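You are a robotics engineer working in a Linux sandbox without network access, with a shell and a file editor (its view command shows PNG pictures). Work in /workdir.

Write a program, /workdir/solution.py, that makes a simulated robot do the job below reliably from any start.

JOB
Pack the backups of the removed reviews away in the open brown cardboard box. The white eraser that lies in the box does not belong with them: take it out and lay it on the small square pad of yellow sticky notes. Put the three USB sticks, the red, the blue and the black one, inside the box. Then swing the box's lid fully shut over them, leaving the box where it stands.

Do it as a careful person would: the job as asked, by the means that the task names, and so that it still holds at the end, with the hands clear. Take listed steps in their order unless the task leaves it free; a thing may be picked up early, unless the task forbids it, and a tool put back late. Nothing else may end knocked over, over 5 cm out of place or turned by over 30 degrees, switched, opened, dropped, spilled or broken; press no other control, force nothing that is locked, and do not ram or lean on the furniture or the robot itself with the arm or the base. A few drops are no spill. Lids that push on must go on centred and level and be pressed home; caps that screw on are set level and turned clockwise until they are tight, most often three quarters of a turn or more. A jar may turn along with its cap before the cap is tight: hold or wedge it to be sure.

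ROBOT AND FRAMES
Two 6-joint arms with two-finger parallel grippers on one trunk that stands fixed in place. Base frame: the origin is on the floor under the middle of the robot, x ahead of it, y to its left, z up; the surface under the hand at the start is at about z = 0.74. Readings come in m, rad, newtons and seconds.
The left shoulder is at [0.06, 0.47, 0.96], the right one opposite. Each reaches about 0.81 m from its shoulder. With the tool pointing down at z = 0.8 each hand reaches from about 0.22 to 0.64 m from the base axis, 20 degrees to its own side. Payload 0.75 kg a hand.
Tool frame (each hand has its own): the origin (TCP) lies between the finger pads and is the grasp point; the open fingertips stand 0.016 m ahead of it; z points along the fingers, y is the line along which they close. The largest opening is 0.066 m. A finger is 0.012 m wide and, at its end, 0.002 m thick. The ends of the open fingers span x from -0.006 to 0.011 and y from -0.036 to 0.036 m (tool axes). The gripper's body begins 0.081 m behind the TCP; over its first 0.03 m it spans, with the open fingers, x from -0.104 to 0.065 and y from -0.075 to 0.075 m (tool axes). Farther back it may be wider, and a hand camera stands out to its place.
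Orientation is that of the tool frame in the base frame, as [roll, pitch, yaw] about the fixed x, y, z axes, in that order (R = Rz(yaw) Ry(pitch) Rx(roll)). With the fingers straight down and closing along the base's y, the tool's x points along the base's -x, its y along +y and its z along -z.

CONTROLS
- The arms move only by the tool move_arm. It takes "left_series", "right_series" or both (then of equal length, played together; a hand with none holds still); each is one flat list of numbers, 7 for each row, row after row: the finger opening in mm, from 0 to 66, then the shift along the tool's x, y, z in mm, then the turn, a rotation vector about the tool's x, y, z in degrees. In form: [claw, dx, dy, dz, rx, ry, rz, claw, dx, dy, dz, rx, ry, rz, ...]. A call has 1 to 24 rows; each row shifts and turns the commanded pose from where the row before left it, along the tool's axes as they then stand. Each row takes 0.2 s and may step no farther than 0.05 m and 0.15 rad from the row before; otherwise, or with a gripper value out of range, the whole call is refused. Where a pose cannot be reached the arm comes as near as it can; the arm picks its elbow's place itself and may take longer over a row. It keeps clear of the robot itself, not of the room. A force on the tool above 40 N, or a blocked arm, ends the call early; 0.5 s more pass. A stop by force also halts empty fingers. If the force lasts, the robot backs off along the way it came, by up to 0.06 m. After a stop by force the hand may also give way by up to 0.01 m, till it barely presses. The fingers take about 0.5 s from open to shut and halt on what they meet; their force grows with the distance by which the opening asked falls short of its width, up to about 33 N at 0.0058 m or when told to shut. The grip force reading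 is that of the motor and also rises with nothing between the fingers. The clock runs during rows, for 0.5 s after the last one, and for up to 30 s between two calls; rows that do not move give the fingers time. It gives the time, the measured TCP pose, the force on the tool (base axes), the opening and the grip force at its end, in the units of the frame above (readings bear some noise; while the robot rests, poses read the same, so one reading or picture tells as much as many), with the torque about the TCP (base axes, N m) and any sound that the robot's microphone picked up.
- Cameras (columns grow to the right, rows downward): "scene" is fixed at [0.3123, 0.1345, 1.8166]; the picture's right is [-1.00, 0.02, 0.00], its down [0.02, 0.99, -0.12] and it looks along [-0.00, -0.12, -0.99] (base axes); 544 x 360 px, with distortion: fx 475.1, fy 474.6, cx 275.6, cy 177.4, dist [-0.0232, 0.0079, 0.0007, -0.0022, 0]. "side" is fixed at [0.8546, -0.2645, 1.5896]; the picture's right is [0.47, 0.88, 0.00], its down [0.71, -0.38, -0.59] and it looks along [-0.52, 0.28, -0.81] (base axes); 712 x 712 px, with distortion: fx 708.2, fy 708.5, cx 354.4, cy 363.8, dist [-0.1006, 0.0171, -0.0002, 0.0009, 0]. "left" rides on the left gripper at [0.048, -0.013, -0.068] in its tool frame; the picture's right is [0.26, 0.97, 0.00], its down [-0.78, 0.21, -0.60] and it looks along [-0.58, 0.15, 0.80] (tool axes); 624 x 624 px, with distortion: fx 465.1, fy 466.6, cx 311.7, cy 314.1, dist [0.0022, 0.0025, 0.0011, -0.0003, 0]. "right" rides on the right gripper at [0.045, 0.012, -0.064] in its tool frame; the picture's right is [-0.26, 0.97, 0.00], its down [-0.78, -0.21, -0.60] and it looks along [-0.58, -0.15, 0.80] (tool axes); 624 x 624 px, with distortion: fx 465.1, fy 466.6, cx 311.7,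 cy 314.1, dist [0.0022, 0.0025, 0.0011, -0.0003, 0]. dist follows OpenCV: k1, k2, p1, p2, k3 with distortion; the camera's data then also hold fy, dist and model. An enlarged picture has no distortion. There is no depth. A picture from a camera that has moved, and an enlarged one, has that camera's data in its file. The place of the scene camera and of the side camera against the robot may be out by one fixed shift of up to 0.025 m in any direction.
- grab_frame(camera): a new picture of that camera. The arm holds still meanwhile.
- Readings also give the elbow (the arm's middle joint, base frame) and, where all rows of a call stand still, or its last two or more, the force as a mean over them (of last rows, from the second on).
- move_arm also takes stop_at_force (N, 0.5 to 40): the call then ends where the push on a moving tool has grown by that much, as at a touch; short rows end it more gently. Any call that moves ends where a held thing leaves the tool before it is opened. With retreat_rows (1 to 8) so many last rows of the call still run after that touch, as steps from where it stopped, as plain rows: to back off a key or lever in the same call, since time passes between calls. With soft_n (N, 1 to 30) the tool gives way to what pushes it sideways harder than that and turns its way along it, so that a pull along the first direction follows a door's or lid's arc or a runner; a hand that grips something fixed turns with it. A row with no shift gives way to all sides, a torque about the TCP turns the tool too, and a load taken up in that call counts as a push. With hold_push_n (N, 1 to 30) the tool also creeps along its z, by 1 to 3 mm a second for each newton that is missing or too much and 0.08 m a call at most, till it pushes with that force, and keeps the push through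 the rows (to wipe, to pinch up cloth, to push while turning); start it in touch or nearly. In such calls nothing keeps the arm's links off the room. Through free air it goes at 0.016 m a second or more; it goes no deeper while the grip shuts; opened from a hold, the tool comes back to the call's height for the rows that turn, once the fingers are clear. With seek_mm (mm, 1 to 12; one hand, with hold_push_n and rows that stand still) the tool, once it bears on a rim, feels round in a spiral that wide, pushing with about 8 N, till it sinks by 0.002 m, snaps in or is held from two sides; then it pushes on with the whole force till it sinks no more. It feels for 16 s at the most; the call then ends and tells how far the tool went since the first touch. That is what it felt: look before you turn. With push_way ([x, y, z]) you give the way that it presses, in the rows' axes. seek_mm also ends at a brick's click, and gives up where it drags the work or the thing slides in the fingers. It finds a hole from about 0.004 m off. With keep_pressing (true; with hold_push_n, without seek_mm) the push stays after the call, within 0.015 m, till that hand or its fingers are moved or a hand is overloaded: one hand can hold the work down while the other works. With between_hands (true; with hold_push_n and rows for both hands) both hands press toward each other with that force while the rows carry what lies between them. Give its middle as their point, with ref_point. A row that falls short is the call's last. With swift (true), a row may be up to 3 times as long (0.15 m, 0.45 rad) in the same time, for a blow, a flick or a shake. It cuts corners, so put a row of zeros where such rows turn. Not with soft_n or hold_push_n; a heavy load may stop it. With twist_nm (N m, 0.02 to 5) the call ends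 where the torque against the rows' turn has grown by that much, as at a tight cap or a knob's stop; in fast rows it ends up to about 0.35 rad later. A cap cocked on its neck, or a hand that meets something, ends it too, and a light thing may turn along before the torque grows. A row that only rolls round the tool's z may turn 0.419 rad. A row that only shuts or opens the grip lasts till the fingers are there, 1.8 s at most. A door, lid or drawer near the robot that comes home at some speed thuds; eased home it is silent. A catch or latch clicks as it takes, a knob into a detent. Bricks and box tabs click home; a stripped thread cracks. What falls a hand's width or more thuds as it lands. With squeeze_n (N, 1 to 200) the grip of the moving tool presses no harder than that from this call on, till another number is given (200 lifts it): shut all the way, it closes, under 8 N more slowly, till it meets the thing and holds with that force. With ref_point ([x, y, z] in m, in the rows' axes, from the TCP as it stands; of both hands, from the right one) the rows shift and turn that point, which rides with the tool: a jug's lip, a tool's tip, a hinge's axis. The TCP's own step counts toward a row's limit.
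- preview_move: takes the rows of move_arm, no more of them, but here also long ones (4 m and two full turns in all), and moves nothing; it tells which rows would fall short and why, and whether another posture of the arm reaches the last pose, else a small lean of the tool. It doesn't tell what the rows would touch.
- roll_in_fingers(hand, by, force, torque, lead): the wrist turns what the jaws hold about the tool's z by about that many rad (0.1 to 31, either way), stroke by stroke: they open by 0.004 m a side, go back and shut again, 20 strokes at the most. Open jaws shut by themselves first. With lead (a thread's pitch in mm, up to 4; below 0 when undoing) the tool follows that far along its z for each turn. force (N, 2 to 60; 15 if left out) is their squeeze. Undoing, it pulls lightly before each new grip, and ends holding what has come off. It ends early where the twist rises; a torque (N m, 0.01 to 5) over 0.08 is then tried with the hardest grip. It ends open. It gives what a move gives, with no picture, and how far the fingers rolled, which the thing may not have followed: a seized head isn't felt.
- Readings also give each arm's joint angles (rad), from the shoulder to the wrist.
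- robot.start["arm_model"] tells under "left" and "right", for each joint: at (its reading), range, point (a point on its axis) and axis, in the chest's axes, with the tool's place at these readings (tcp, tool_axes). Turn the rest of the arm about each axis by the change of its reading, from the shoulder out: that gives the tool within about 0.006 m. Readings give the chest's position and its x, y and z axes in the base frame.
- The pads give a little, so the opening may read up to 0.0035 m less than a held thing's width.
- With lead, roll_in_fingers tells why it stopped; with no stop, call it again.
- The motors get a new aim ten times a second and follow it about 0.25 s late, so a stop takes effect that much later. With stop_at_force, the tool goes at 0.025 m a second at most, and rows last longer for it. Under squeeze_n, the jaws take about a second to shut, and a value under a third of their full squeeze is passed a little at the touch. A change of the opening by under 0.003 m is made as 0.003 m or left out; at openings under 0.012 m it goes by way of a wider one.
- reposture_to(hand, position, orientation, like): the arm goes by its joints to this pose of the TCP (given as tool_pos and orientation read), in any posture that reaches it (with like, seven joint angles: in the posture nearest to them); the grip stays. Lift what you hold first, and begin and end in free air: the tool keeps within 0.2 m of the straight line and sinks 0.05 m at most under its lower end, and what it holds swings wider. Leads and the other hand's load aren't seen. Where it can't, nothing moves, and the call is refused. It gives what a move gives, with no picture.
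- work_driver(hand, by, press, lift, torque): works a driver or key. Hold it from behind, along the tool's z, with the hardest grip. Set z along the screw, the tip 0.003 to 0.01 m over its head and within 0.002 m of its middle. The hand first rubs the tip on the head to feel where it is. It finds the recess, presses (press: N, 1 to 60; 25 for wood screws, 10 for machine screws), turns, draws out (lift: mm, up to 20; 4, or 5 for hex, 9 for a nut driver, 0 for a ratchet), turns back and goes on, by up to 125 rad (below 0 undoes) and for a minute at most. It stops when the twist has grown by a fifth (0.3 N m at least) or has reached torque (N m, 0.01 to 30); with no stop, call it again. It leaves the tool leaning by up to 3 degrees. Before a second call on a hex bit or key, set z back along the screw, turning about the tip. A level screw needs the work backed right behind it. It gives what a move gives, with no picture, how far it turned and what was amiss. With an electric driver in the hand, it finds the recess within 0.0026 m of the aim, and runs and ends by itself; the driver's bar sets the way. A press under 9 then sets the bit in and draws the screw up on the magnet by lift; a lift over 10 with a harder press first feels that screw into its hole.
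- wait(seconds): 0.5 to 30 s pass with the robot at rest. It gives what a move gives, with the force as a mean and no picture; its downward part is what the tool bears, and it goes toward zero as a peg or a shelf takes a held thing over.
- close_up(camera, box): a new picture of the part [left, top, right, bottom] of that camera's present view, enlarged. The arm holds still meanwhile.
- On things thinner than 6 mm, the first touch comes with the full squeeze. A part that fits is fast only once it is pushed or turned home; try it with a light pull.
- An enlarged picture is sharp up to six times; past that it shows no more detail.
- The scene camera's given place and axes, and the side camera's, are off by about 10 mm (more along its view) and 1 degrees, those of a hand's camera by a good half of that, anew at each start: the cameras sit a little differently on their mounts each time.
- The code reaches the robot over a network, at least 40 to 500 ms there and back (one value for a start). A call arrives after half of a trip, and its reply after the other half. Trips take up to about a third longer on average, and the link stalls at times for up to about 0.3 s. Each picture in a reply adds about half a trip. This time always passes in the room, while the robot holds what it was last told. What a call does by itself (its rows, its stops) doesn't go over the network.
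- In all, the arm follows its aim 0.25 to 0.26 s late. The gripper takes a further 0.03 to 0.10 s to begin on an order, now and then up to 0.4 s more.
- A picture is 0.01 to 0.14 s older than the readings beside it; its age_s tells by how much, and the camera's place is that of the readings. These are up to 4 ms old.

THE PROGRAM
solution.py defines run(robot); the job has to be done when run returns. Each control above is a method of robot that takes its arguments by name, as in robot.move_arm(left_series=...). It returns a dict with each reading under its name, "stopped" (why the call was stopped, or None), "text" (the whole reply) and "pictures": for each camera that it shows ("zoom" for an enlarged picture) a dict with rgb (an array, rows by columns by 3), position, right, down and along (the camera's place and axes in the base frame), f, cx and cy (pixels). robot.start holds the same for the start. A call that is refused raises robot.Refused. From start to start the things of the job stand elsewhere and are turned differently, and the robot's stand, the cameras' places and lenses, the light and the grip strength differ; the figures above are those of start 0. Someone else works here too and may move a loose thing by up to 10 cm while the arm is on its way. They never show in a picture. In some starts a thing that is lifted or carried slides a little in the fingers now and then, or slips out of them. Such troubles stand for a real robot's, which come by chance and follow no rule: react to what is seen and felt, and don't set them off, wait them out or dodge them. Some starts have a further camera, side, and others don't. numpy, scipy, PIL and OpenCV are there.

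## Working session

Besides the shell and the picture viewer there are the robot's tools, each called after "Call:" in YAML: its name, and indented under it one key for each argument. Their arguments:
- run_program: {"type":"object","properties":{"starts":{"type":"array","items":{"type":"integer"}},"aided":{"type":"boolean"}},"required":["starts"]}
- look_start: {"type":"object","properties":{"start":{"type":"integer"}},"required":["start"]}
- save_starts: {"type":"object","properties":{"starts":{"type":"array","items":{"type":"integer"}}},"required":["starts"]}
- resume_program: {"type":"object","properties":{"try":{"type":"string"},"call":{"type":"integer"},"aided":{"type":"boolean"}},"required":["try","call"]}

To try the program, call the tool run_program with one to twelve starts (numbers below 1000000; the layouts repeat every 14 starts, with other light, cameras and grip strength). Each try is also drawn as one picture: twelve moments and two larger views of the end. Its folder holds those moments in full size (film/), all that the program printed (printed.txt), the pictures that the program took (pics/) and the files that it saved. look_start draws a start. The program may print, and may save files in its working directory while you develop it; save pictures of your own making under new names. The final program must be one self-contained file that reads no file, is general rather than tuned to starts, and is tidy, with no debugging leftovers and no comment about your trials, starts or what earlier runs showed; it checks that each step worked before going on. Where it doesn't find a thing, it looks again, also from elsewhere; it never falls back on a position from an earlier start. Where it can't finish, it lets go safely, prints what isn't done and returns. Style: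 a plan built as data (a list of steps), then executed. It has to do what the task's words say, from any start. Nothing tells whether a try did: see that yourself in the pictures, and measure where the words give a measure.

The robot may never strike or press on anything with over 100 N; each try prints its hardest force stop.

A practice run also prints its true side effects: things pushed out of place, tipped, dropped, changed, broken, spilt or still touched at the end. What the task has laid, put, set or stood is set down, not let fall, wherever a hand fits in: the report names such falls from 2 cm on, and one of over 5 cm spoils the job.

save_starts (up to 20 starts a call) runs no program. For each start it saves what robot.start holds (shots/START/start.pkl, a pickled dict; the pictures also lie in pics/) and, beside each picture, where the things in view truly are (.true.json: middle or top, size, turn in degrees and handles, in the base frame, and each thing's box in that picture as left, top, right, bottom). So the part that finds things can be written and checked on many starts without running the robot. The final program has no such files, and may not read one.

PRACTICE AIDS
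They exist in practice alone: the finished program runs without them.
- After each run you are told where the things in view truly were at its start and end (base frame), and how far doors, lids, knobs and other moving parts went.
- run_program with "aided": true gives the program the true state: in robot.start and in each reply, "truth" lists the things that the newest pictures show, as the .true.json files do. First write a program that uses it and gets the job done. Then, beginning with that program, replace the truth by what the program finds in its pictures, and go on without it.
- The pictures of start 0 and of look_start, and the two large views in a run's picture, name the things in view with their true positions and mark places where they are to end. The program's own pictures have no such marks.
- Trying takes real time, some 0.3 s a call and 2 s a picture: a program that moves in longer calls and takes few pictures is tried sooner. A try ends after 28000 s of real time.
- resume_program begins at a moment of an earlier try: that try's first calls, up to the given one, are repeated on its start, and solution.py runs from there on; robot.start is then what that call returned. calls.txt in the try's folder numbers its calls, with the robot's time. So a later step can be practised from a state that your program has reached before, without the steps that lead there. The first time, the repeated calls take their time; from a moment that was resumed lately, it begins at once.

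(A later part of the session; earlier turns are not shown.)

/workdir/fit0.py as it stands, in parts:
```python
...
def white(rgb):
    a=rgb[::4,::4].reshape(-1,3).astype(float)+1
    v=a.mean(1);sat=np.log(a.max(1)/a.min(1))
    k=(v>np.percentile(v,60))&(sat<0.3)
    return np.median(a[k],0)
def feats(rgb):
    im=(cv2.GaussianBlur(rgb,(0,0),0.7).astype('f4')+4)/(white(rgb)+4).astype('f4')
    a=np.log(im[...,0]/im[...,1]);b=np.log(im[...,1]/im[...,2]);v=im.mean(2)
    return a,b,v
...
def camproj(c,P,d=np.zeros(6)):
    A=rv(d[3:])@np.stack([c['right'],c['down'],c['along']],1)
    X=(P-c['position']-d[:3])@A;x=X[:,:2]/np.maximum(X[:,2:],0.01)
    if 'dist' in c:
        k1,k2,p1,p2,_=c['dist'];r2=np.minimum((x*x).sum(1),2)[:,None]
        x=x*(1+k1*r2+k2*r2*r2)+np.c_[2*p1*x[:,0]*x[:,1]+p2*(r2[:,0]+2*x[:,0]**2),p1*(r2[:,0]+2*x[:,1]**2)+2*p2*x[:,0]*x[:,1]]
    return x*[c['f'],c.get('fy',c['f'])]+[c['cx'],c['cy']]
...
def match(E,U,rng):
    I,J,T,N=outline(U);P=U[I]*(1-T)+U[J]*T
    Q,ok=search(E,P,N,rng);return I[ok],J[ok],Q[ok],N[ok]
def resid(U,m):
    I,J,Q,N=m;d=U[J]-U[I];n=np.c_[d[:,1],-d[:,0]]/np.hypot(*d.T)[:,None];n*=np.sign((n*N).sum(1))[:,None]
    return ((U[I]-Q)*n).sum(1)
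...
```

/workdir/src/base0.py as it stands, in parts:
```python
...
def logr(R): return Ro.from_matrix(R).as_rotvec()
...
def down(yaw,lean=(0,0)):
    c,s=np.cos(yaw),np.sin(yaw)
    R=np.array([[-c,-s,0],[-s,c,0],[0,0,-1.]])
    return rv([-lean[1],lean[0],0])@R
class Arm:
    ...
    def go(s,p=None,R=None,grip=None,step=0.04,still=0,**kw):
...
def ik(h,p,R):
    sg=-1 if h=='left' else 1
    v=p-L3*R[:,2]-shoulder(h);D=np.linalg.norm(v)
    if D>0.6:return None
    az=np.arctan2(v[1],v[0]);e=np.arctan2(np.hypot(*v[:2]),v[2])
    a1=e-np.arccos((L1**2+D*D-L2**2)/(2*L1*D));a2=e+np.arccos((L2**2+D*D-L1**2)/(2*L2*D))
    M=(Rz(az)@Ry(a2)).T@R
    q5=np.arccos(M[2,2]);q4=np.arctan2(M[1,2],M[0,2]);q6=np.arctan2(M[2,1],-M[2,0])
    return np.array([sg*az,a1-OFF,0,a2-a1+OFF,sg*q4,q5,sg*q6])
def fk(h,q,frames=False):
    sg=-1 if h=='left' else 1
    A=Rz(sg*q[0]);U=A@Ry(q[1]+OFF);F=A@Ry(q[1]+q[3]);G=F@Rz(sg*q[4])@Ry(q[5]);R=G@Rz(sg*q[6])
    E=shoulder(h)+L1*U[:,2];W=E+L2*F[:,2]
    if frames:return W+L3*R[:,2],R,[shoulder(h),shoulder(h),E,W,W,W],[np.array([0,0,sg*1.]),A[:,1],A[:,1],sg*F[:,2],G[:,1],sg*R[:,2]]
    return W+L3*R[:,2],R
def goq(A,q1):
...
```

```bash
cd /workdir; cat > errm.py <<'E'
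from fit0 import *
np.set_printoptions(precision=1,suppress=True,linewidth=170)
A=pickle.load(open('camfit.pkl','rb'))
G={}
for a in A:G.setdefault((a[0],a[1]['h']),[]).append(a)
def grav(h,q):
    p,R,P,X=fk(h,q,True)
    ms=[(0.8,(P[1]+P[2])/2+0.2*(P[2]-P[1]),1),(0.5,(P[2]+P[3])/2,2),(0.3,P[3],3),(0.85,p-0.11*R[:,2]-0.015*R[:,0],5)]
    return np.array([sum(np.cross(c-P[j],[0,0,-9.81*m])@X[j] for m,c,k in ms if k>=j) for j in range(6)])
for key,g in G.items():
    o=g[0][1];p,R=fk(o['h'],o['q']);print(key,'fk err',(p-o['p'])*1000,np.degrees(logr(R@o['R'].T)), 'cam in tool',o['R'].T@(g[0][2]['position']-o['p'])*1000)
    for mode in('j+mount','+base','+sag'):
        def f(x,raw=False):
            rr=[]
            for _,o,c,d,m,Rb,pb in g:
                p,R,P,X=fk(o['h'],o['q'],True);dq=x[:6]+(x[18:24]*grav(o['h'],o['q']) if mode=='+sag' else 0)
                w=sum(dq[j]*X[j] for j in range(6))+R@x[9:12];t=sum(dq[j]*np.cross(X[j],c['position']-P[j]) for j in range(6))+R@x[6:9]
                if mode!='j+mount':w=w+x[15:18];t=t+x[12:15]+np.cross(x[15:18],c['position']-P[0])
                e=t-d[:3];ew=w-d[3:];eb=e+np.cross(ew,pb+[0,0,.07]-c['position'])
                rr.append(np.r_[e*1000,np.degrees(ew),eb*1000])
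            rr=np.array(rr)
            if raw:return rr
            return np.r_[(rr*[.5,.5,.5,2,2,2,2,2,2]).ravel(),x[:6]/.05,x[6:9]/.005,x[9:12]/.015,x[12:15]/.005,x[15:18]/.02,x[18:]/.02]
        x=least_squares(f,np.zeros(24),loss='soft_l1',x_scale=.01).x
        print('   ',mode,'dq',np.degrees(x[:6]),'mnt',x[6:9]*1000,np.degrees(x[9:12]),'base',x[12:15]*1000,np.degrees(x[15:18]),'sag',np.degrees(x[18:]),'res',np.median(abs(f(x,True)),0)*1.5)
E
python3 errm.py
```

```text
('runs/005_start0', 'left') fk err [-0.  -0.5 -0.1] [-0.1 -0.  -0.1] cam in tool [ 47.2 -12.1 -67.3]
    j+mount dq [-0.5 -0.   0.1  0.4  0.5 -2.1] mnt [-2.1 -1.4 -5.2] [ 0.6 -0.2  0.2] base [0. 0. 0.] [0. 0. 0.] sag [0. 0. 0. 0. 0. 0.] res [1.1 1.1 0.7 0.2 0.2 0.1 0.4 0.4 0.6]
    +base dq [-0.3  0.5  0.2  0.5  0.5 -1.9] mnt [-1.6 -1.7 -6. ] [ 0.6 -0.2  0.2] base [ 2.7  0.3 -0. ] [-0.4 -0.5  0. ] sag [0. 0. 0. 0. 0. 0.] res [0.9 0.6 0.6 0.1 0.2 0.  0.3 0.3 0.6]
    +sag dq [-0.3  0.2 -0.7  0.5  0.7 -2. ] mnt [-1.7 -1.7 -5.6] [ 0.6 -0.2  0.2] base [ 2.8  0.3 -0.4] [-0.3 -0.4  0. ] sag [-0.   0.   0.2  0.1  0.2 -0.2] res [0.9 0.6 0.6 0.1 0.2 0.  0.3 0.3 0.6]
('runs/005_start0', 'right') fk err [ 0.6 -0.2  0.4] [ 0.  -0.1 -0. ] cam in tool [ 44.5  11.2 -63.8]
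    j+mount dq [-0.2  0.6 -1.1 -0.9  2.5 -0.2] mnt [ 12.1   7.2 -17.3] [-0.1  0.1 -0.1] base [0. 0. 0.] [0. 0. 0.] sag [0. 0. 0. 0. 0. 0.] res [1.2 1.6 1.  0.3 0.2 0.1 0.3 0.4 0.4]
    +base dq [-0.2  0.  -0.6 -0.7  2.5 -0.1] mnt [ 13.3   7.2 -18.7] [-0.2 -0.  -0.1] base [ 1.8  3.5 -1.2] [-0.3 -0.2 -0. ] sag [0. 0. 0. 0. 0. 0.] res [1.  0.8 0.2 0.1 0.1 0.1 0.2 0.3 0.4]
    +sag dq [-0.2  0.  -1.7 -0.8  2.5 -0.2] mnt [ 12.8   7.  -16.3] [-0.2 -0.  -0.1] base [1.3 3.3 0.2] [ 0.  -0.4 -0. ] sag [-0.   0.   0.3  0.5  0.5  0. ] res [1.  0.7 0.4 0.  0.2 0.1 0.3 0.3 0.3]
('runs/005_start5', 'left') fk err [ 0.7  0.5 -0.5] [ 0.1 -0.1  0. ] cam in tool [ 47.3 -12.5 -67.3]
    j+mount dq [ 1.1 -0.2  0.7 -2.2 -2.  -0.5] mnt [ 4.8 -0.4 -9. ] [ 0.2 -0.   0. ] base [0. 0. 0.] [0. 0. 0.] sag [0. 0. 0. 0. 0. 0.] res [2.  1.4 0.9 0.2 0.4 0.1 0.2 0.4 0.6]
    +base dq [ 0.4 -0.2  0.7 -2.  -2.3 -1. ] mnt [ 4.9  1.2 -7. ] [ 0.4 -0.   0.1] base [-6.2 -2.5  2.9] [ 0.3 -0.3 -0.1] sag [0. 0. 0. 0. 0. 0.] res [0.5 0.5 0.6 0.1 0.1 0.1 0.3 0.1 0.4]
    +sag dq [ 0.4 -0.2  0.3 -2.  -2.2 -1. ] mnt [ 4.8  1.2 -6.6] [0.4 0.  0.1] base [-5.9 -2.9  2.7] [ 0.2 -0.4 -0.1] sag [ 0.   0.   0.1  0.3 -0.1 -0.1] res [0.4 0.5 0.6 0.1 0.1 0.1 0.2 0.1 0.3]
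('runs/005_start5', 'right') fk err [ 0.2  0.1 -0.1] [-0.  -0.1  0.2] cam in tool [ 48.   13.2 -67. ]
    j+mount dq [ 1.5  0.1  0.  -3.1 -1.4 -0.7] mnt [-7.6 -0.3 -4.5] [ 0.2  0.1 -0.1] base [0. 0. 0.] [0. 0. 0.] sag [0. 0. 0. 0. 0. 0.] res [1.  0.6 0.9 0.1 0.2 0.1 0.4 0.3 0.9]
    +base dq [ 1.3  0.  -0.1 -2.9 -1.4 -0.6] mnt [-7.5 -0.8 -3.6] [ 0.1 -0.  -0.1] base [ 0.3 -1.3  1.3] [-0.4 -0.2  0.2] sag [0. 0. 0. 0. 0. 0.] res [0.3 0.7 0.7 0.1 0.1 0.1 0.4 0.3 0.7]
    +sag dq [ 1.3 -1.  -0.6 -2.9 -1.2 -0.7] mnt [-7.5 -0.7 -3.8] [ 0.1  0.  -0.1] base [ 1.2  1.2 -1.3] [-0.2 -0.3  0.2] sag [-0.   0.1  0.2  0.4 -0.3  0.2] res [0.3 0.4 0.6 0.1 0.1 0.1 0.3 0.3 0.4]
('runs/005_start7', 'left') fk err [0.6 0.3 0.7] [-0.1 -0.1  0.1] cam in tool [ 46.9 -12.8 -67.2]
    j+mount dq [ 0.2 -0.   0.2 -0.1 -0.9 -5.6] mnt [-1.8  3.5 -0.3] [0.1 0.4 0.2] base [0. 0. 0.] [0. 0. 0.] sag [0. 0. 0. 0. 0. 0.] res [0.7 1.3 0.6 0.3 0.1 0.  0.2 0.4 0.7]
    +base dq [ 0.1  1.3 -0.1 -0.  -1.  -5.7] mnt [-2.   4.3 -1.7] [0.3 0.4 0.2] base [-1.8  1.  -1.9] [-0.9 -0.8 -0. ] sag [0. 0. 0. 0. 0. 0.] res [0.9 0.9 0.4 0.2 0.2 0.  0.2 0.4 0.4]
    +sag dq [ 0.1  0.9 -1.8 -0.1 -0.9 -5.7] mnt [-1.8  4.2 -3.4] [0.3 0.5 0.2] base [-1.9  0.8 -3.7] [-0.7 -0.6 -0. ] sag [-0.   0.   0.4 -0.5 -0.8 -0.1] res [0.9 0.9 0.4 0.2 0.2 0.1 0.3 0.3 0.3]
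('runs/005_start7', 'right') fk err [ 0.4 -0.2  0.1] [-0.1 -0.  -0. ] cam in tool [ 48.3  12.3 -67.2]
    j+mount dq [-1.9  0.1 -0.8  2.1  4.1 -3.2] mnt [-0.3  0.9  3.3] [ 0.5  0.  -0.3] base [0. 0. 0.] [0. 0. 0.] sag [0. 0. 0. 0. 0. 0.] res [1.5 1.2 1.3 0.2 0.2 0.1 0.5 0.6 1.1]
    +base dq [-0.8 -0.1 -0.6  2.   4.5 -2.2] mnt [-0.2  2.1  2.3] [ 0.4 -0.  -0.2] base [ 9.6 -1.9 -3.6] [ 0.2 -0.1 -0.1] sag [0. 0. 0. 0. 0. 0.] res [0.5 0.5 0.5 0.1 0.1 0.1 0.4 0.4 0.3]
    +sag dq [-0.8  0.5 -4.8  2.   4.9 -2.2] mnt [-0.3  1.9  2.7] [ 0.4 -0.  -0.2] base [ 8.9 -3.  -3.9] [ 0.5 -0.3 -0.1] sag [-0.   0.   0.8 -0.1 -0.4  0.4] res [0.5 0.8 0.7 0.2 0.1 0.2 0.3 0.7 0.3]
```

```bash
cd /workdir; cat > fing0.py <<'E'
import pickle,numpy as np,cv2
ims=[]
for s,h in((0,'right'),(5,'left'),(12,'right'),(3,'left')):
    d=pickle.load(open(f'shots/{s}/start.pkl','rb'));im=d['pictures'][h]['rgb'][:,:,::-1]
    im=(255*(im/255.)**0.45).astype('u1');im=cv2.resize(im[100:500],None,fx=1.4,fy=1.4,interpolation=cv2.INTER_CUBIC);ims.append(im)
cv2.imwrite('v/a.png',np.vstack([np.hstack(ims[:2]),np.hstack(ims[2:])]))
P=[]
for s in range(60):
    d=pickle.load(open(f'shots/{s}/start.pkl','rb'))
    from scipy.spatial.transform import Rotation as Ro
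    row=[]
    for h in('left','right'):
        R=Ro.from_euler('xyz',d[h+'_orientation']).as_matrix();c=d['pictures'][h]
        row+=[*(R.T@(c['position']-d[h+'_tool_pos'])*1000),*(R.T@c['along']*100),c['f'],c['cx']]
    P.append(row)
np.set_printoptions(precision=1,suppress=True,linewidth=170);print(np.percentile(P,[0,10,50,90,100],0))
E
python3 fing0.py
```

```text
[[ 46.2 -13.1 -67.7 -57.9  15.   80.1 465.1 311.7  45.1  11.7 -67.7 -57.9 -15.5  80.1 465.1 311.7]
 [ 47.1 -12.9 -67.5 -57.8  15.2  80.2 465.1 311.7  46.9  12.  -67.5 -57.8 -15.4  80.2 465.1 311.7]
 [ 47.5 -12.5 -67.3 -57.7  15.3  80.2 465.1 311.7  47.3  12.3 -67.3 -57.7 -15.3  80.2 465.1 311.7]
 [ 48.1 -12.1 -67.  -57.6  15.4  80.3 465.1 311.7  48.1  13.2 -67.  -57.6 -15.1  80.3 465.1 311.7]
 [ 48.7 -11.8 -65.7 -57.5  15.6  80.4 465.1 311.7  48.8  13.4 -63.6 -57.4 -15.1  80.4 465.1 311.7]]
```

View /workdir/v/a.png

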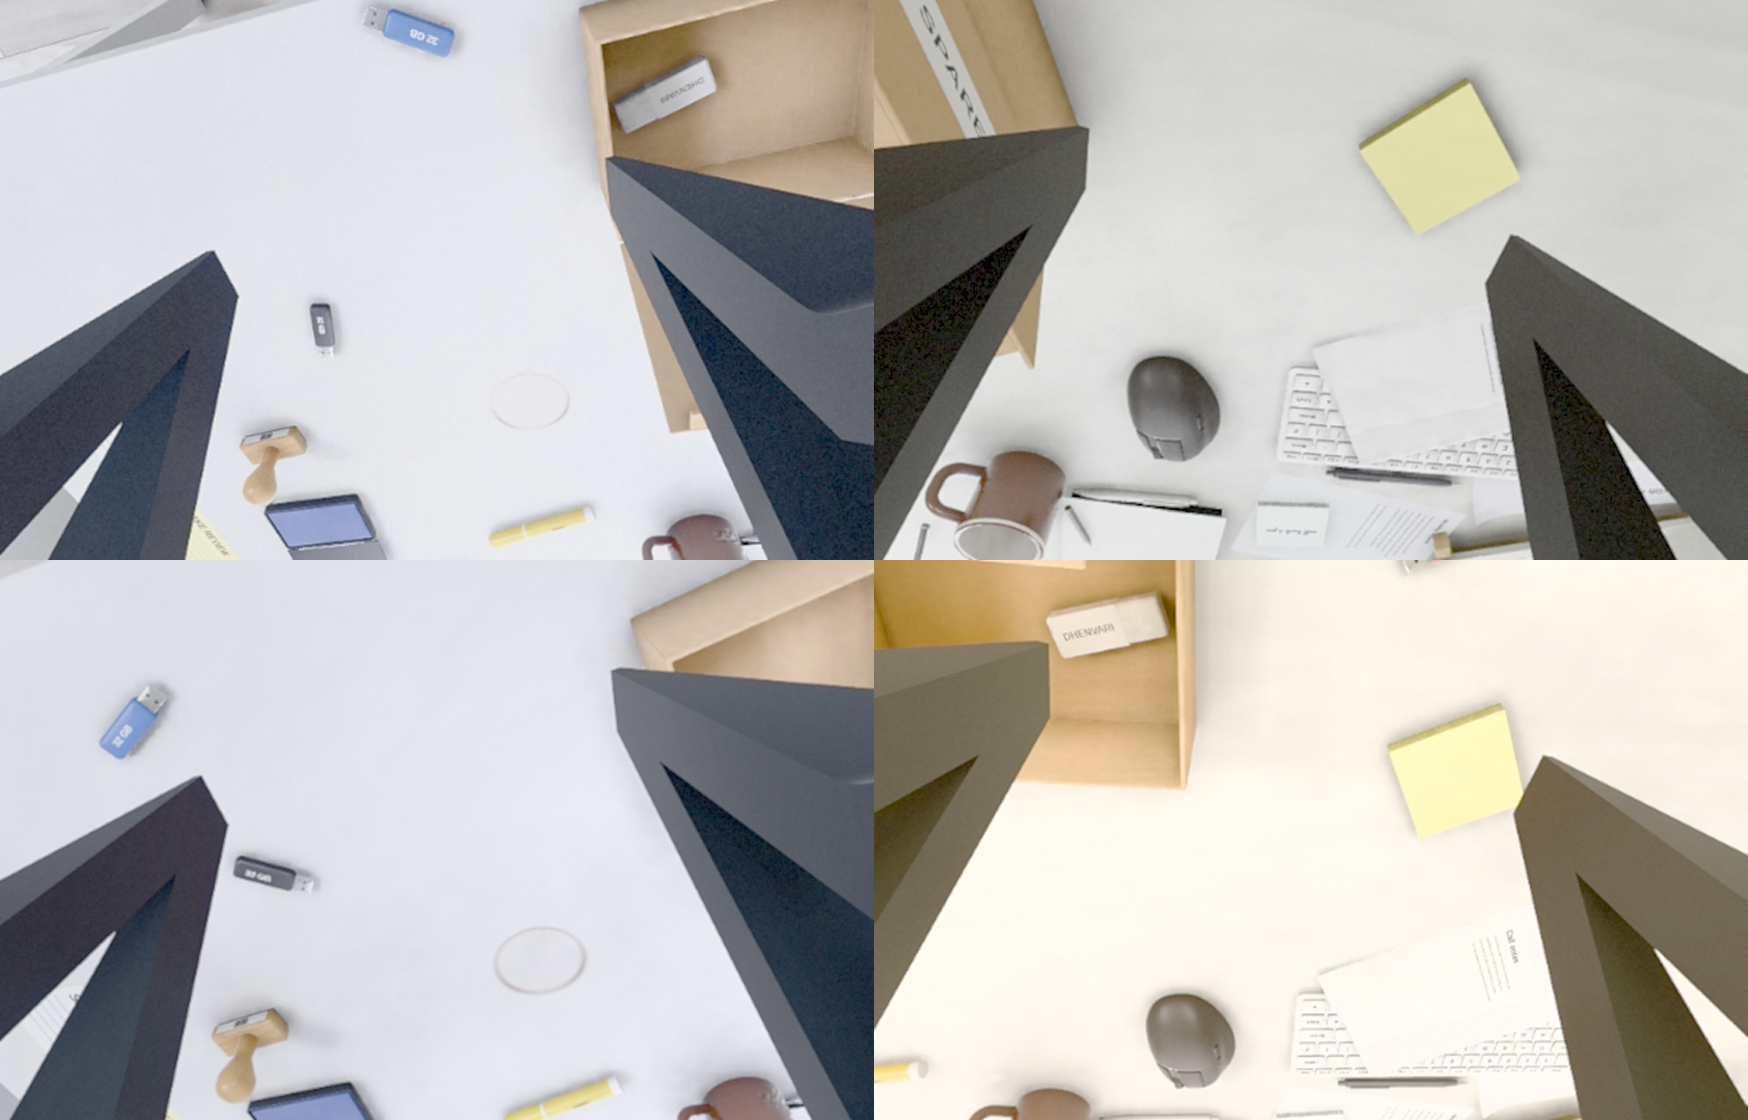

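```bash
cd /workdir; cat > fing1.py <<'E'
from fit0 import *
np.set_printoptions(precision=1,suppress=True,linewidth=170)
FS=np.array([-0.005,0.008,0.0,0.002,0.016,0.016,-0.025,0.028,0.0,0.02,0,0])
def fingers(w,s):
    x0,x1,y0,y1,z0,z1,X0,X1,Y0,Y1,e0,e1=s
    V=np.array([[x0,y0,z0],[x1,y0,z1],[x0,y1,z0],[x1,y1,z1],[X0,Y0+e0,-.04],[X1,Y0,-.04],[X0,Y1+e1,-.04],[X1,Y1,-.04]])+[0,w/2,0]
    return np.concatenate([V,V*[1,-1,1]])
def ev(rgb):
    a,b,v=feats(rgb)
    return np.clip(np.minimum((0.45-v)/0.2,(0.2-np.minimum(a,b))/0.1+np.maximum(0.2-v,0)*20),-1,1).astype('f4')
A=[]
for s in range(0,60):
    d=pickle.load(open(f'shots/{s}/start.pkl','rb'))
    for h in('left','right'):
        R=Ro.from_euler('xyz',d[h+'_orientation']).as_matrix();c=dict(d['pictures'][h]);sg=-1 if h=='left' else 1
        c['position']=np.array([.0475,sg*.0125,-.0673])
        for k in('right','down','along'):c[k]=R.T@c[k]
        A.append((c,ev(c['rgb'])))
sh=FS.copy();D=np.zeros((len(A),6));pr=np.r_[[1/.004]*3,[1/.008]*3]
for rng in(40,30,20,12,8,6,5):
    ms=[match(E,camproj(c,fingers(.066,sh),d),rng) for (c,E),d in zip(A,D)]
    for gn in range(3):
        Hs=np.eye(12)/.004**2;gs=Hs@(sh-FS);keep=[]
        for (c,E),d,m in zip(A,D,ms):
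            f=lambda x:resid(camproj(c,fingers(.066,x[6:]),x[:6]),m)
            x=np.r_[d,sh];r=f(x);Jm=np.stack([(f(x+1e-6*e)-r)/1e-6 for e in np.eye(18)],1);w=1/(1+(r/rng*5)**2)/(rng/5)**2
            H=Jm.T@(Jm*w[:,None]);g=Jm.T@(w*r);Hd=np.linalg.inv(H[:6,:6]+np.diag(pr**2));gd=g[:6]+pr**2*d
            Hs+=H[6:,6:]-H[6:,:6]@Hd@H[:6,6:];gs+=g[6:]-H[6:,:6]@Hd@gd;keep.append((Hd,H[:6,6:],gd,np.median(abs(r)),len(r)))
        ds=-np.linalg.solve(Hs,gs);sh+=ds
        for k,(Hd,Hx,gd,*_) in enumerate(keep):D[k]-=Hd@(gd+Hx@ds)
    print(sh*1000,np.percentile([k[3] for k in keep],[50,90,100]),np.percentile([k[4] for k in keep],[0,50]))
print(np.percentile(np.c_[D[:,:3]*1000,np.degrees(D[:,3:])],[0,16,50,84,100],0));print(D[1]*1000,D[0]*1000,D[10]*1000,D[11]*1000)
ims=[]
for k in(1,10,25):
    c,E=A[k];im=(255*(c['rgb'][:,:,::-1]/255.)**.5).astype('u1');U=camproj(c,fingers(.066,sh),D[k])
    for j in(0,8):cv2.polylines(im,[np.int32(cv2.convexHull(U[j:j+8].astype('f4'))*16)],True,(0,255,0),1,cv2.LINE_AA,4)
    ims.append(im)
cv2.imwrite('v/a.png',np.hstack(ims))
E
time python3 fing1.py
```

```text
[  0.3   8.8  -1.9   1.7  10.3  15.4 -18.7  21.7   1.6  21.1   1.6   2.5] [ 1.   2.6 20.4] [18. 97.]
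[  0.7   9.7  -1.7   0.4  13.1  14.4 -18.8  21.2   1.8  23.    1.8  -0.1] [0.3 0.6 6.7] [ 23. 119.]
[  0.    9.5  -1.2   0.3  15.8  15.9 -20.1  20.8   2.1  24.5   2.1  -4.3] [0.2 0.4 1.5] [ 28. 118.]
[  3.2  12.1  -3.4  -2.    8.8   8.8 -14.2  21.9   0.7  19.1   0.7   4.8] [0.2 0.2 0.5] [ 20. 116.]
[  3.7  12.4  -3.7  -2.3   7.9   7.9 -13.4  22.2   0.5  18.2   0.5   5.3] [0.1 0.2 0.5] [ 15. 117.]
[  3.7  12.4  -3.7  -2.3   7.8   7.9 -13.4  22.2   0.5  18.1   0.5   5.4] [0.1 0.2 0.3] [ 16. 117.]
[  3.7  12.4  -3.7  -2.3   7.9   7.9 -13.4  22.2   0.5  18.1   0.5   6. ] [0.1 0.2 0.3] [ 15.  116.5]
[[-7.4 -8.1 -9.2 -1.1 -1.1 -0.7]
 [-4.3 -2.6 -4.9 -0.4 -0.2 -0.3]
 [-0.1  0.4  1.  -0.1 -0.   0.1]
 [ 3.   2.8  5.4  0.2  0.3  0.3]
 [10.8  9.5 13.6  0.9  0.8  1.5]]
[ 7.1  3.8 -8.4 -4.3  2.4 -2.7] [-3.7  0.5 -1.1 12.1 -0.6  5.6] [ 3.1  2.5 -4.6  7.   3.3 -7.8] [-7.3 -2.7  0.2  4.  -0.6 -5.2]
real	0m7.785s
user	0m7.636s
sys	0m0.407s
```

View /workdir/v/a.png

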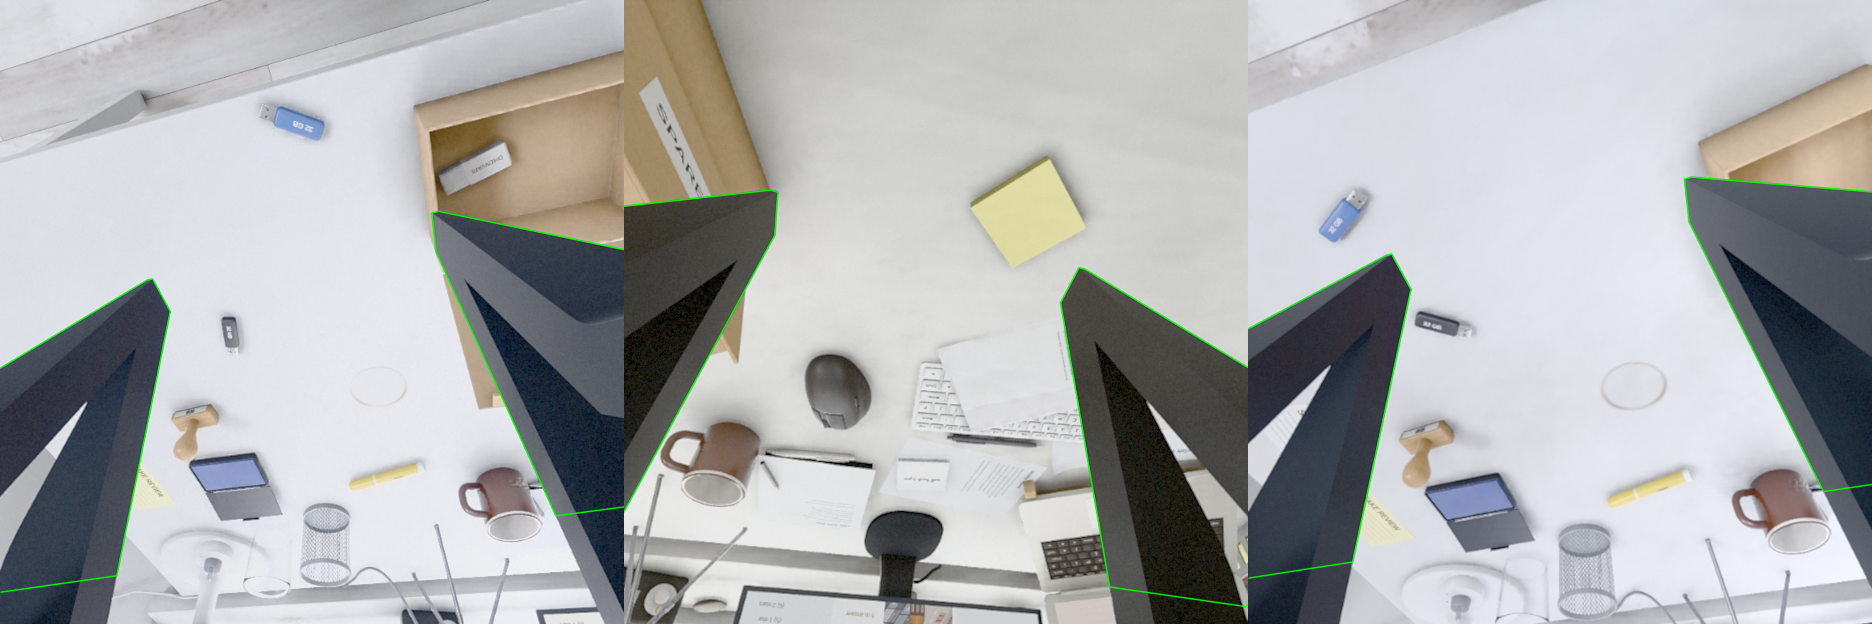

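```bash
cd /workdir; cat src/base0.py - > solution.py <<'E'
def run(robot):
    L=Arm(robot,'left');Rr=Arm(robot,'right');log=[];pics=[]
    Rr.go([0.35,-0.45,1.0]);L.go([0.35,0.45,1.0])
    for A in(L,Rr):
        sg=1 if A.h=='left' else -1
        for w in(66,45,25,10,0,30):
            A.go(grip=w,still=3);pics.append((A.h,A.w,A.R,robot.grab_frame(camera=A.h)['pictures'][A.h]));print(w,A.w,A.r[A.h+'_finger_force'])
        def rec(tag):log.append((A.h,tag,ik(A.h,A.cp,A.cR),A.q,A.F,A.p-A.cp,A.r[A.h+'_ft_torque']))
        for base,R in(([0.4,sg*0.3,0.85],down(0)),([0.5,sg*0.1,1.0],down(0.5)),([0.5,sg*0.075,0.99],down(0.5))):
            A.go([base[0],base[1],1.0],R);A.go(base,R,still=2);rec('arrive')
            q=ik(A.h,A.cp,A.cR)
            for s in(1,-1,1):
                goq(A,q+s*np.array([.04,.03,0,.04,.05,.05,.05]));rec('far%d'%s)
                for k in range(1,4):
                    goq(A,q+s*(np.array([.04,.03,0,.04,.05,.05,.05])-0.008*k*np.array([1,1,0,1,1,1,1])));rec('back%d'%k)
            A.go([base[0],base[1],1.0],R)
        A.go([0.35,sg*0.45,1.0],down(0))
    pickle.dump((log,pics),open('fr.pkl','wb'))
E
sed -i 's/if D>0.6:return None/if D>0.6059:return None/' solution.py src/base0.py; sed -i 's/(\[0.5,sg\*0.075,0.99\],down(0.5))/([0.48,sg*0.06,0.99],down(0.5,(-0.1,sg*0.1)))/; s/(\[0.5,sg\*0.1,1.0\],down(0.5))/([0.48,sg*0.15,1.0],down(0.5))/' solution.py
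```

```text
(no output)
```

Call:
run_program:
  starts: [11,14]
  aided: true

```text
start 11: the program ran to its end; ended at 162 s after 118 calls; force stops 0; side effects: none; picture: runs/008_start11/film.png
truly, at the start (base frame, m): eraser middle [0.422, -0.023, 0.75], turned -84.0 degrees; sticky notes middle [0.545, 0.169, 0.745], turned -179.0 degrees; usb stick middle [0.309, 0.286, 0.744], turned 135.0 degrees; cardboard box middle [0.429, 0.016, 0.777], turned -100.0 degrees; usb stick middle [0.496, -0.286, 0.744], turned -41.0 degrees; usb stick middle [0.473, -0.134, 0.744], turned -44.0 degrees; box lid middle [0.511, 0.002, 0.888], turned to 105.0 degrees (shut 0.0, open 110.0)
truly, at the end (base frame, m): eraser middle [0.422, -0.023, 0.75], turned -84.0 degrees; sticky notes middle [0.545, 0.169, 0.745], turned -179.0 degrees; usb stick middle [0.309, 0.286, 0.744], turned 135.0 degrees; cardboard box middle [0.429, 0.016, 0.777], turned -100.0 degrees; usb stick middle [0.496, -0.286, 0.744], turned -41.0 degrees; usb stick middle [0.473, -0.134, 0.744], turned -44.0 degrees; box lid middle [0.511, 0.002, 0.888], turned to 105.0 degrees (shut 0.0, open 110.0); index card middle [0.64, -0.54, 0.74], turned -6.0 degrees; rubber stamp middle [0.67, -0.38, 0.779], turned -85.0 degrees; booklet middle [0.693, 0.382, 0.747], its own corners [[0.689, 0.256, 0.743], [0.696, 0.26, 0.745], [0.584, 0.438, 0.74], [0.578, 0.434, 0.74]], 52% lying open; control key middle [0.702, 0.51, 0.746], slid to -0.0 (shut 0.0, open 0.001); note sheet middle [0.702, 0.369, 0.749], its own corners [[0.685, 0.261, 0.743], [0.803, 0.326, 0.752], [0.719, 0.477, 0.752], [0.602, 0.411, 0.741]], 100% lying open
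truly, parts that move: box lid turns from 0 (shut) to 110 (open) degrees: 105 at the start, 105 to 105 on the way, 105 at the end; left shift key slides from 0 (shut) to 1 (open) mm: -0 at the start, -0 to -0 on the way, -0 at the end; control key slides from 0 (shut) to 1 (open) mm: -0 at the start, -0 to -0 on the way, -0 at the end; letter z key slides from 0 (shut) to 1 (open) mm: -0 at the start, -0 to -0 on the way, -0 at the end; down arrow key slides from 0 (shut) to 1 (open) mm: -0 at the start, -0 to -0 on the way, -0 at the end; right arrow key slides from 0 (shut) to 1 (open) mm: -0 at the start, -0 to -0 on the way, -0 at the end; up arrow key slides from 0 (shut) to 1 (open) mm: -0 at the start, -0 to -0 on the way, -0 at the end; right shift key slides from 0 (shut) to 1 (open) mm: -0 at the start, -0 to -0 on the way, -0 at the end
66 0.0659 0.0
45 0.045 0.1
25 0.025 0.0
10 0.0099 0.0
0 0.0 26.0
30 0.0301 0.0
66 0.0659 0.2
45 0.045 0.1
25 0.025 0.1
10 0.0099 0.0
0 0.0 25.7
30 0.0301 0.1

start 14: the program ran to its end; ended at 143 s after 118 calls; force stops 0; side effects: none; picture: runs/008_start14/film.png
truly, at the start (base frame, m): eraser middle [0.399, 0.014, 0.75], turned -74.0 degrees; sticky notes middle [0.505, 0.243, 0.745], turned 152.0 degrees; usb stick middle [0.397, 0.24, 0.744], turned 37.0 degrees; cardboard box middle [0.399, 0.054, 0.777], turned -90.0 degrees; usb stick middle [0.321, -0.138, 0.744], turned -122.0 degrees; usb stick middle [0.544, -0.28, 0.744], turned -14.0 degrees; box lid middle [0.482, 0.054, 0.888], turned to 105.0 degrees (shut 0.0, open 110.0)
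truly, at the end (base frame, m): eraser middle [0.4, 0.012, 0.75], turned -75.0 degrees; sticky notes middle [0.505, 0.243, 0.745], turned 152.0 degrees; usb stick middle [0.397, 0.24, 0.744], turned 37.0 degrees; cardboard box middle [0.4, 0.052, 0.777], turned -91.0 degrees; usb stick middle [0.321, -0.138, 0.744], turned -122.0 degrees; usb stick middle [0.544, -0.28, 0.744], turned -14.0 degrees; box lid middle [0.469, 0.051, 0.89], turned to 94.1 degrees (shut 0.0, open 110.0); index card middle [0.64, -0.54, 0.74], turned -6.0 degrees; rubber stamp middle [0.67, -0.38, 0.779], turned -85.0 degrees; booklet middle [0.693, 0.382, 0.747], its own corners [[0.689, 0.256, 0.743], [0.696, 0.26, 0.745], [0.584, 0.438, 0.74], [0.578, 0.434, 0.74]], 52% lying open; control key middle [0.701, 0.511, 0.746], slid to -0.0 (shut 0.0, open 0.001); note sheet middle [0.702, 0.369, 0.749], its own corners [[0.685, 0.261, 0.743], [0.802, 0.326, 0.752], [0.719, 0.477, 0.752], [0.602, 0.411, 0.741]], 100% lying open
truly, parts that move: box lid turns from 0 (shut) to 110 (open) degrees: 105 at the start, 92.4 to 105 on the way, 94.1 at the end; control key slides from 0 (shut) to 1 (open) mm: -0 at the start, -0 to -0 on the way, -0 at the end; right arrow key slides from 0 (shut) to 1 (open) mm: -0 at the start, -0 to -0 on the way, -0 at the end; right shift key slides from 0 (shut) to 1 (open) mm: -0 at the start, -0 to -0 on the way, -0 at the end; quote key slides from 0 (shut) to 1 (open) mm: -0 at the start, -0 to -0 on the way, -0 at the end; enter key slides from 0 (shut) to 1 (open) mm: -0 at the start, -0 to -0 on the way, -0 at the end; letter z key slides from 0 (shut) to 1 (open) mm: -0 at the start, -0 to -0 on the way, -0 at the end; letter d key slides from 0 (shut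) to 1 (open) mm: -0 at the start, -0 to -0 on the way, -0 at the end
66 0.066 0.1
45 0.045 0.0
25 0.0249 0.1
10 0.0099 0.0
0 0.0 25.7
30 0.03 0.1
66 0.066 0.0
45 0.045 0.1
25 0.0249 0.1
10 0.0099 0.0
0 0.0 26.1
30 0.03 0.1
```

```bash
cd /workdir; cat > fr.py <<'E'
from fit0 import *
np.set_printoptions(precision=0,suppress=True,linewidth=170)
for run,sl in(('runs/008_start11',slice(0,39)),('runs/008_start14',slice(0,13))):
    log,pics=pickle.load(open(run+'/fr.pkl','rb'))
    for h,tag,qc,q,F,dp,T in log[sl]:
        if qc is not None and tag!='back2':print(h[0],tag.ljust(6),((q-qc)*1000)[[0,1,3,4,5,6]],'F',F,'dp',dp*1000,'elbow %.2f'%q[3])
E
python3 fr.py
cat > fing2.py <<'E'
exec(open('fing1.py').read().split('A=[]')[0])
A=[]
for run in('runs/008_start11','runs/008_start14'):
    log,pics=pickle.load(open(run+'/fr.pkl','rb'))
    for h in('left','right'):
        g=[]
        for hh,w,R,c in pics:
            if hh!=h:continue
            c=dict(c);sg=-1 if h=='left' else 1;c['position']=np.array([.0475,sg*.0125,-.0673])
            for k in('right','down','along'):c[k]=R.T@c[k]
            g.append((c,ev(c['rgb']),w))
        A.append(g)
F0=np.array([-1,8.6,-.5,1.1,16,16,-20,19.4,4.2,23.7,0,6])/1000
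x=np.r_[F0,np.zeros(24)]
for rng in(40,30,20,12,8,6,5):
    ms=[[match(E,camproj(c,fingers(w,x[:12]),x[12+6*k:18+6*k]),rng) for c,E,w in g] for k,g in enumerate(A)]
    def f(x):
        r=np.concatenate([resid(camproj(c,fingers(w,x[:12]),x[12+6*k:18+6*k]),m) for k,g in enumerate(A) for (c,E,w),m in zip(g,ms[k])])/(rng/5)
        return np.r_[np.sign(r)*np.sqrt(np.log1p(r*r)),(x[:12]-F0)/np.r_[.003,.003,.003,.003,.00005,.003,[.005]*6],(x[0]+x[1]-.0076)/1e-4,x[12:]/np.tile([.005]*3+[.005]*3,4)]
    s=least_squares(f,x,x_scale=.001,max_nfev=8);x=s.x
print(x[:12]*1000,np.median(abs(s.fun)));print(x[12:].reshape(4,6)*1000)
E
python3 fing2.py
```

```text
l arrive [  2. -12.  -1.  12.   1.  -5.] F [ 2. -0.  5.] dp [ 0. -3.  5.] elbow 1.94
l far1   [ -1. -12.  -1.   9.  -1. -10.] F [-1.  1.  3.] dp [ 1. -2.  4.] elbow 1.98
l back1  [ 3. -4.  7. 14.  6. -2.] F [-6.  2.  1.] dp [-4. -1.  0.] elbow 1.98
l back3  [ 0. 12.  4. 11.  4. -5.] F [-1.  0. -4.] dp [-4.  0. -5.] elbow 1.96
l far-1  [ -2.  22.   9.  20.   5. -14.] F [ 1. -1. -7.] dp [ -7.   0. -12.] elbow 1.91
l back1  [ -6.  14.   1.  14.  -3. -21.] F [ 6. -2. -5.] dp [-1.  0. -6.] elbow 1.91
l back3  [ -5.  -2.  -1.   9.  -7. -16.] F [ 5. -1.  1.] dp [ 2. -1.  2.] elbow 1.92
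l far1   [ -5. -14.  -5.   8.  -6. -13.] F [ 1. -0.  4.] dp [ 4. -2.  6.] elbow 1.97
l back1  [ 0. -6.  3. 12. -1. -7.] F [-4.  1.  2.] dp [-1. -2.  1.] elbow 1.97
l back3  [-2. 10.  5. 12.  6. -5.] F [-4.  1. -4.] dp [-5.  0. -5.] elbow 1.96
l arrive [-2. -3. -7.  5.  3. -8.] F [-20.  16.  -8.] dp [0. 0. 4.] elbow 0.78
l far1   [ -5.  -3. -17.   4.   6.  -2.] F [-1.  1.  3.] dp [3. 0. 7.] elbow 0.81
l back1  [-1.  5. -9.  7. 10.  3.] F [-6.  4. -1.] dp [-1. -1.  0.] elbow 0.81
l back3  [-2. 21.  2.  9.  7. -2.] F [-4.  3. -5.] dp [ -1.   1. -11.] elbow 0.80
l far-1  [-2. 34. -8.  8. 10. -3.] F [ 14. -11.   0.] dp [  1.  -1. -16.] elbow 0.74
l back1  [-6. 26. -1.  7.  0. -6.] F [ 22. -15.   6.] dp [  2.   1. -14.] elbow 0.75
l back3  [-5. 10. -1.  7.  0. -4.] F [ 2. -1. -1.] dp [ 1.  1. -5.] elbow 0.77
l far1   [ -7. -10.  -5.   4.  -5.  -5.] F [ 1. -0.  4.] dp [3. 1. 6.] elbow 0.82
l back1  [-1. -0. -7.  7.  9. -3.] F [-13.  10.  -4.] dp [-1.  0.  2.] elbow 0.81
l back3  [-0. 16. -5.  7.  5.  1.] F [-4.  3. -3.] dp [-1. -1. -7.] elbow 0.80
l arrive [ -5.  32. -20.   7.  13.  -4.] F [ 13. -11.   3.] dp [  1.   1. -13.] elbow 0.36
l far1   [ -3.  21. -55.   0.  29.  -4.] F [-7.  7. -0.] dp [2. 1. 4.] elbow 0.36
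l back1  [  1.  27. -56.   3.  33.   1.] F [-11.  10.  -4.] dp [-1. -1.  0.] elbow 0.36
l back3  [  0.  43. -54.   3.  30.   1.] F [-5.  4. -2.] dp [  0.  -1. -10.] elbow 0.34
l far-1  [ -2.  55. -33.   8.  24.   2.] F [ 5. -5. -4.] dp [ -0.  -2. -23.] elbow 0.31
l back1  [ -4.  38. -13.   5.   7.   1.] F [ 14. -12.   1.] dp [  2.   1. -19.] elbow 0.34
l back3  [-5. 22. -3.  3.  2. -6.] F [ 15. -13.   4.] dp [  2.   1. -12.] elbow 0.36
l far1   [-3.  8.  4.  0. -2. -7.] F [ 9. -9.  4.] dp [ 1.  1. -6.] elbow 0.42
l back1  [  0.  25. -23.   7.  14.   3.] F [ 5. -6.  2.] dp [-1. -1. -7.] elbow 0.39
l back3  [ -2.  36. -43.   7.  28.  -0.] F [-5.  4. -5.] dp [-1. -1. -8.] elbow 0.35
l arrive [ -5. -12.  -7.   9.   6.  -7.] F [ 2. -1.  6.] dp [ 3. -1.  6.] elbow 1.93
l far1   [ -3.  -7. -10.   6.   1. -10.] F [0. 1. 4.] dp [ 4. -2.  5.] elbow 1.97
l back1  [ 1.  1. -2.  9.  6. -2.] F [-2.  0.  1.] dp [-2. -2.  0.] elbow 1.97
l back3  [ 5. 15.  5.  7.  8. -1.] F [-3.  0. -5.] dp [-6. -0. -7.] elbow 1.96
l far-1  [ 2. 29.  2. 12. 10. -2.] F [ 0. -1. -7.] dp [ -6.  -0. -12.] elbow 1.90
l back1  [-3. 19. -6.  7.  2. -7.] F [10. -4. -4.] dp [-0. -0. -6.] elbow 1.90
l back3  [-5.  3. -5.  9. -1. -9.] F [ 5. -2. -0.] dp [ 2. -0. -0.] elbow 1.92
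l far1   [ -5. -14.  -7.   2.  -2. -11.] F [ 2. -0.  4.] dp [ 4. -1.  6.] elbow 1.97
l back1  [-2. -6.  1. 10.  9. -9.] F [-4.  1.  2.] dp [-2. -0.  2.] elbow 1.97
l back3  [ 2. 10.  9.  9.  2. -7.] F [-3.  1. -4.] dp [-6.  1. -6.] elbow 1.96
[ -1.2   8.8   1.6   0.2  16.   16.  -21.4  20.    6.1  26.3  -0.4  -2.6] 0.2628549222759434
[[-5.1  1.7  0.6  0.8 -5.2  2. ]
 [-1.7  2.   3.2  6.   6.1  3.1]
 [-0.3  2.4 -0.7 -8.6 -1.9 -7. ]
 [ 0.2  6.7 -0.6 -7.   0.7 15.4]]
```

```bash
cd /workdir; cat > t1.py <<'E'
from fit0 import *
np.set_printoptions(precision=0,suppress=True,linewidth=170)
for run in('runs/005_start0','runs/005_start5','runs/005_start7'):
    T,out=pickle.load(open(run+'/cal.pkl','rb'))
    print(*[white(o['pic']['rgb']) for o in out[1:17:2]])
    print(*[white(o['pic']['rgb']) for o in out[17::2]])
import time
T,out=pickle.load(open('runs/005_start7/cal.pkl','rb'))
a=out[0]['pic']['rgb'][:,:,::-1]
T,out2=pickle.load(open('runs/005_start5/cal.pkl','rb'))
b=out2[0]['pic']['rgb'][:,:,::-1]
cv2.imwrite('v/a.png',cv2.resize(np.hstack([a,b]),None,fx=1.5,fy=1.5,interpolation=cv2.INTER_CUBIC))
E
python3 t1.py
```

```text
[206. 207. 215.] [205. 206. 214.] [230. 234. 245.] [233. 236. 247.] [229. 232. 242.] [233. 236. 246.] [212. 215. 225.] [229. 233. 245.]
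[197. 200. 209.] [206. 211. 221.] [206. 210. 221.] [202. 206. 216.] [214. 218. 228.] [226. 230. 241.] [194. 197. 206.] [212. 216. 226.]
[202. 202. 197.] [185. 185. 179.] [207. 208. 202.] [223. 223. 218.] [213. 213. 208.] [215. 216. 210.] [168. 168. 164.] [191. 192. 188.]
[243. 242. 236.] [234. 234. 229.] [252. 252. 249.] [241. 241. 237.] [242. 242. 239.] [229. 229. 228.] [225. 226. 223.] [231. 231. 227.]
[219. 220. 215.] [230. 231. 225.] [224. 227. 221.] [234. 236. 229.] [223. 226. 220.] [233. 234. 228.] [223. 224. 218.] [239. 241. 235.]
[204. 205. 201.] [220. 221. 216.] [228. 230. 227.] [211. 213. 210.] [238. 240. 237.] [205. 207. 204.] [206. 208. 209.] [206. 208. 206.]
```

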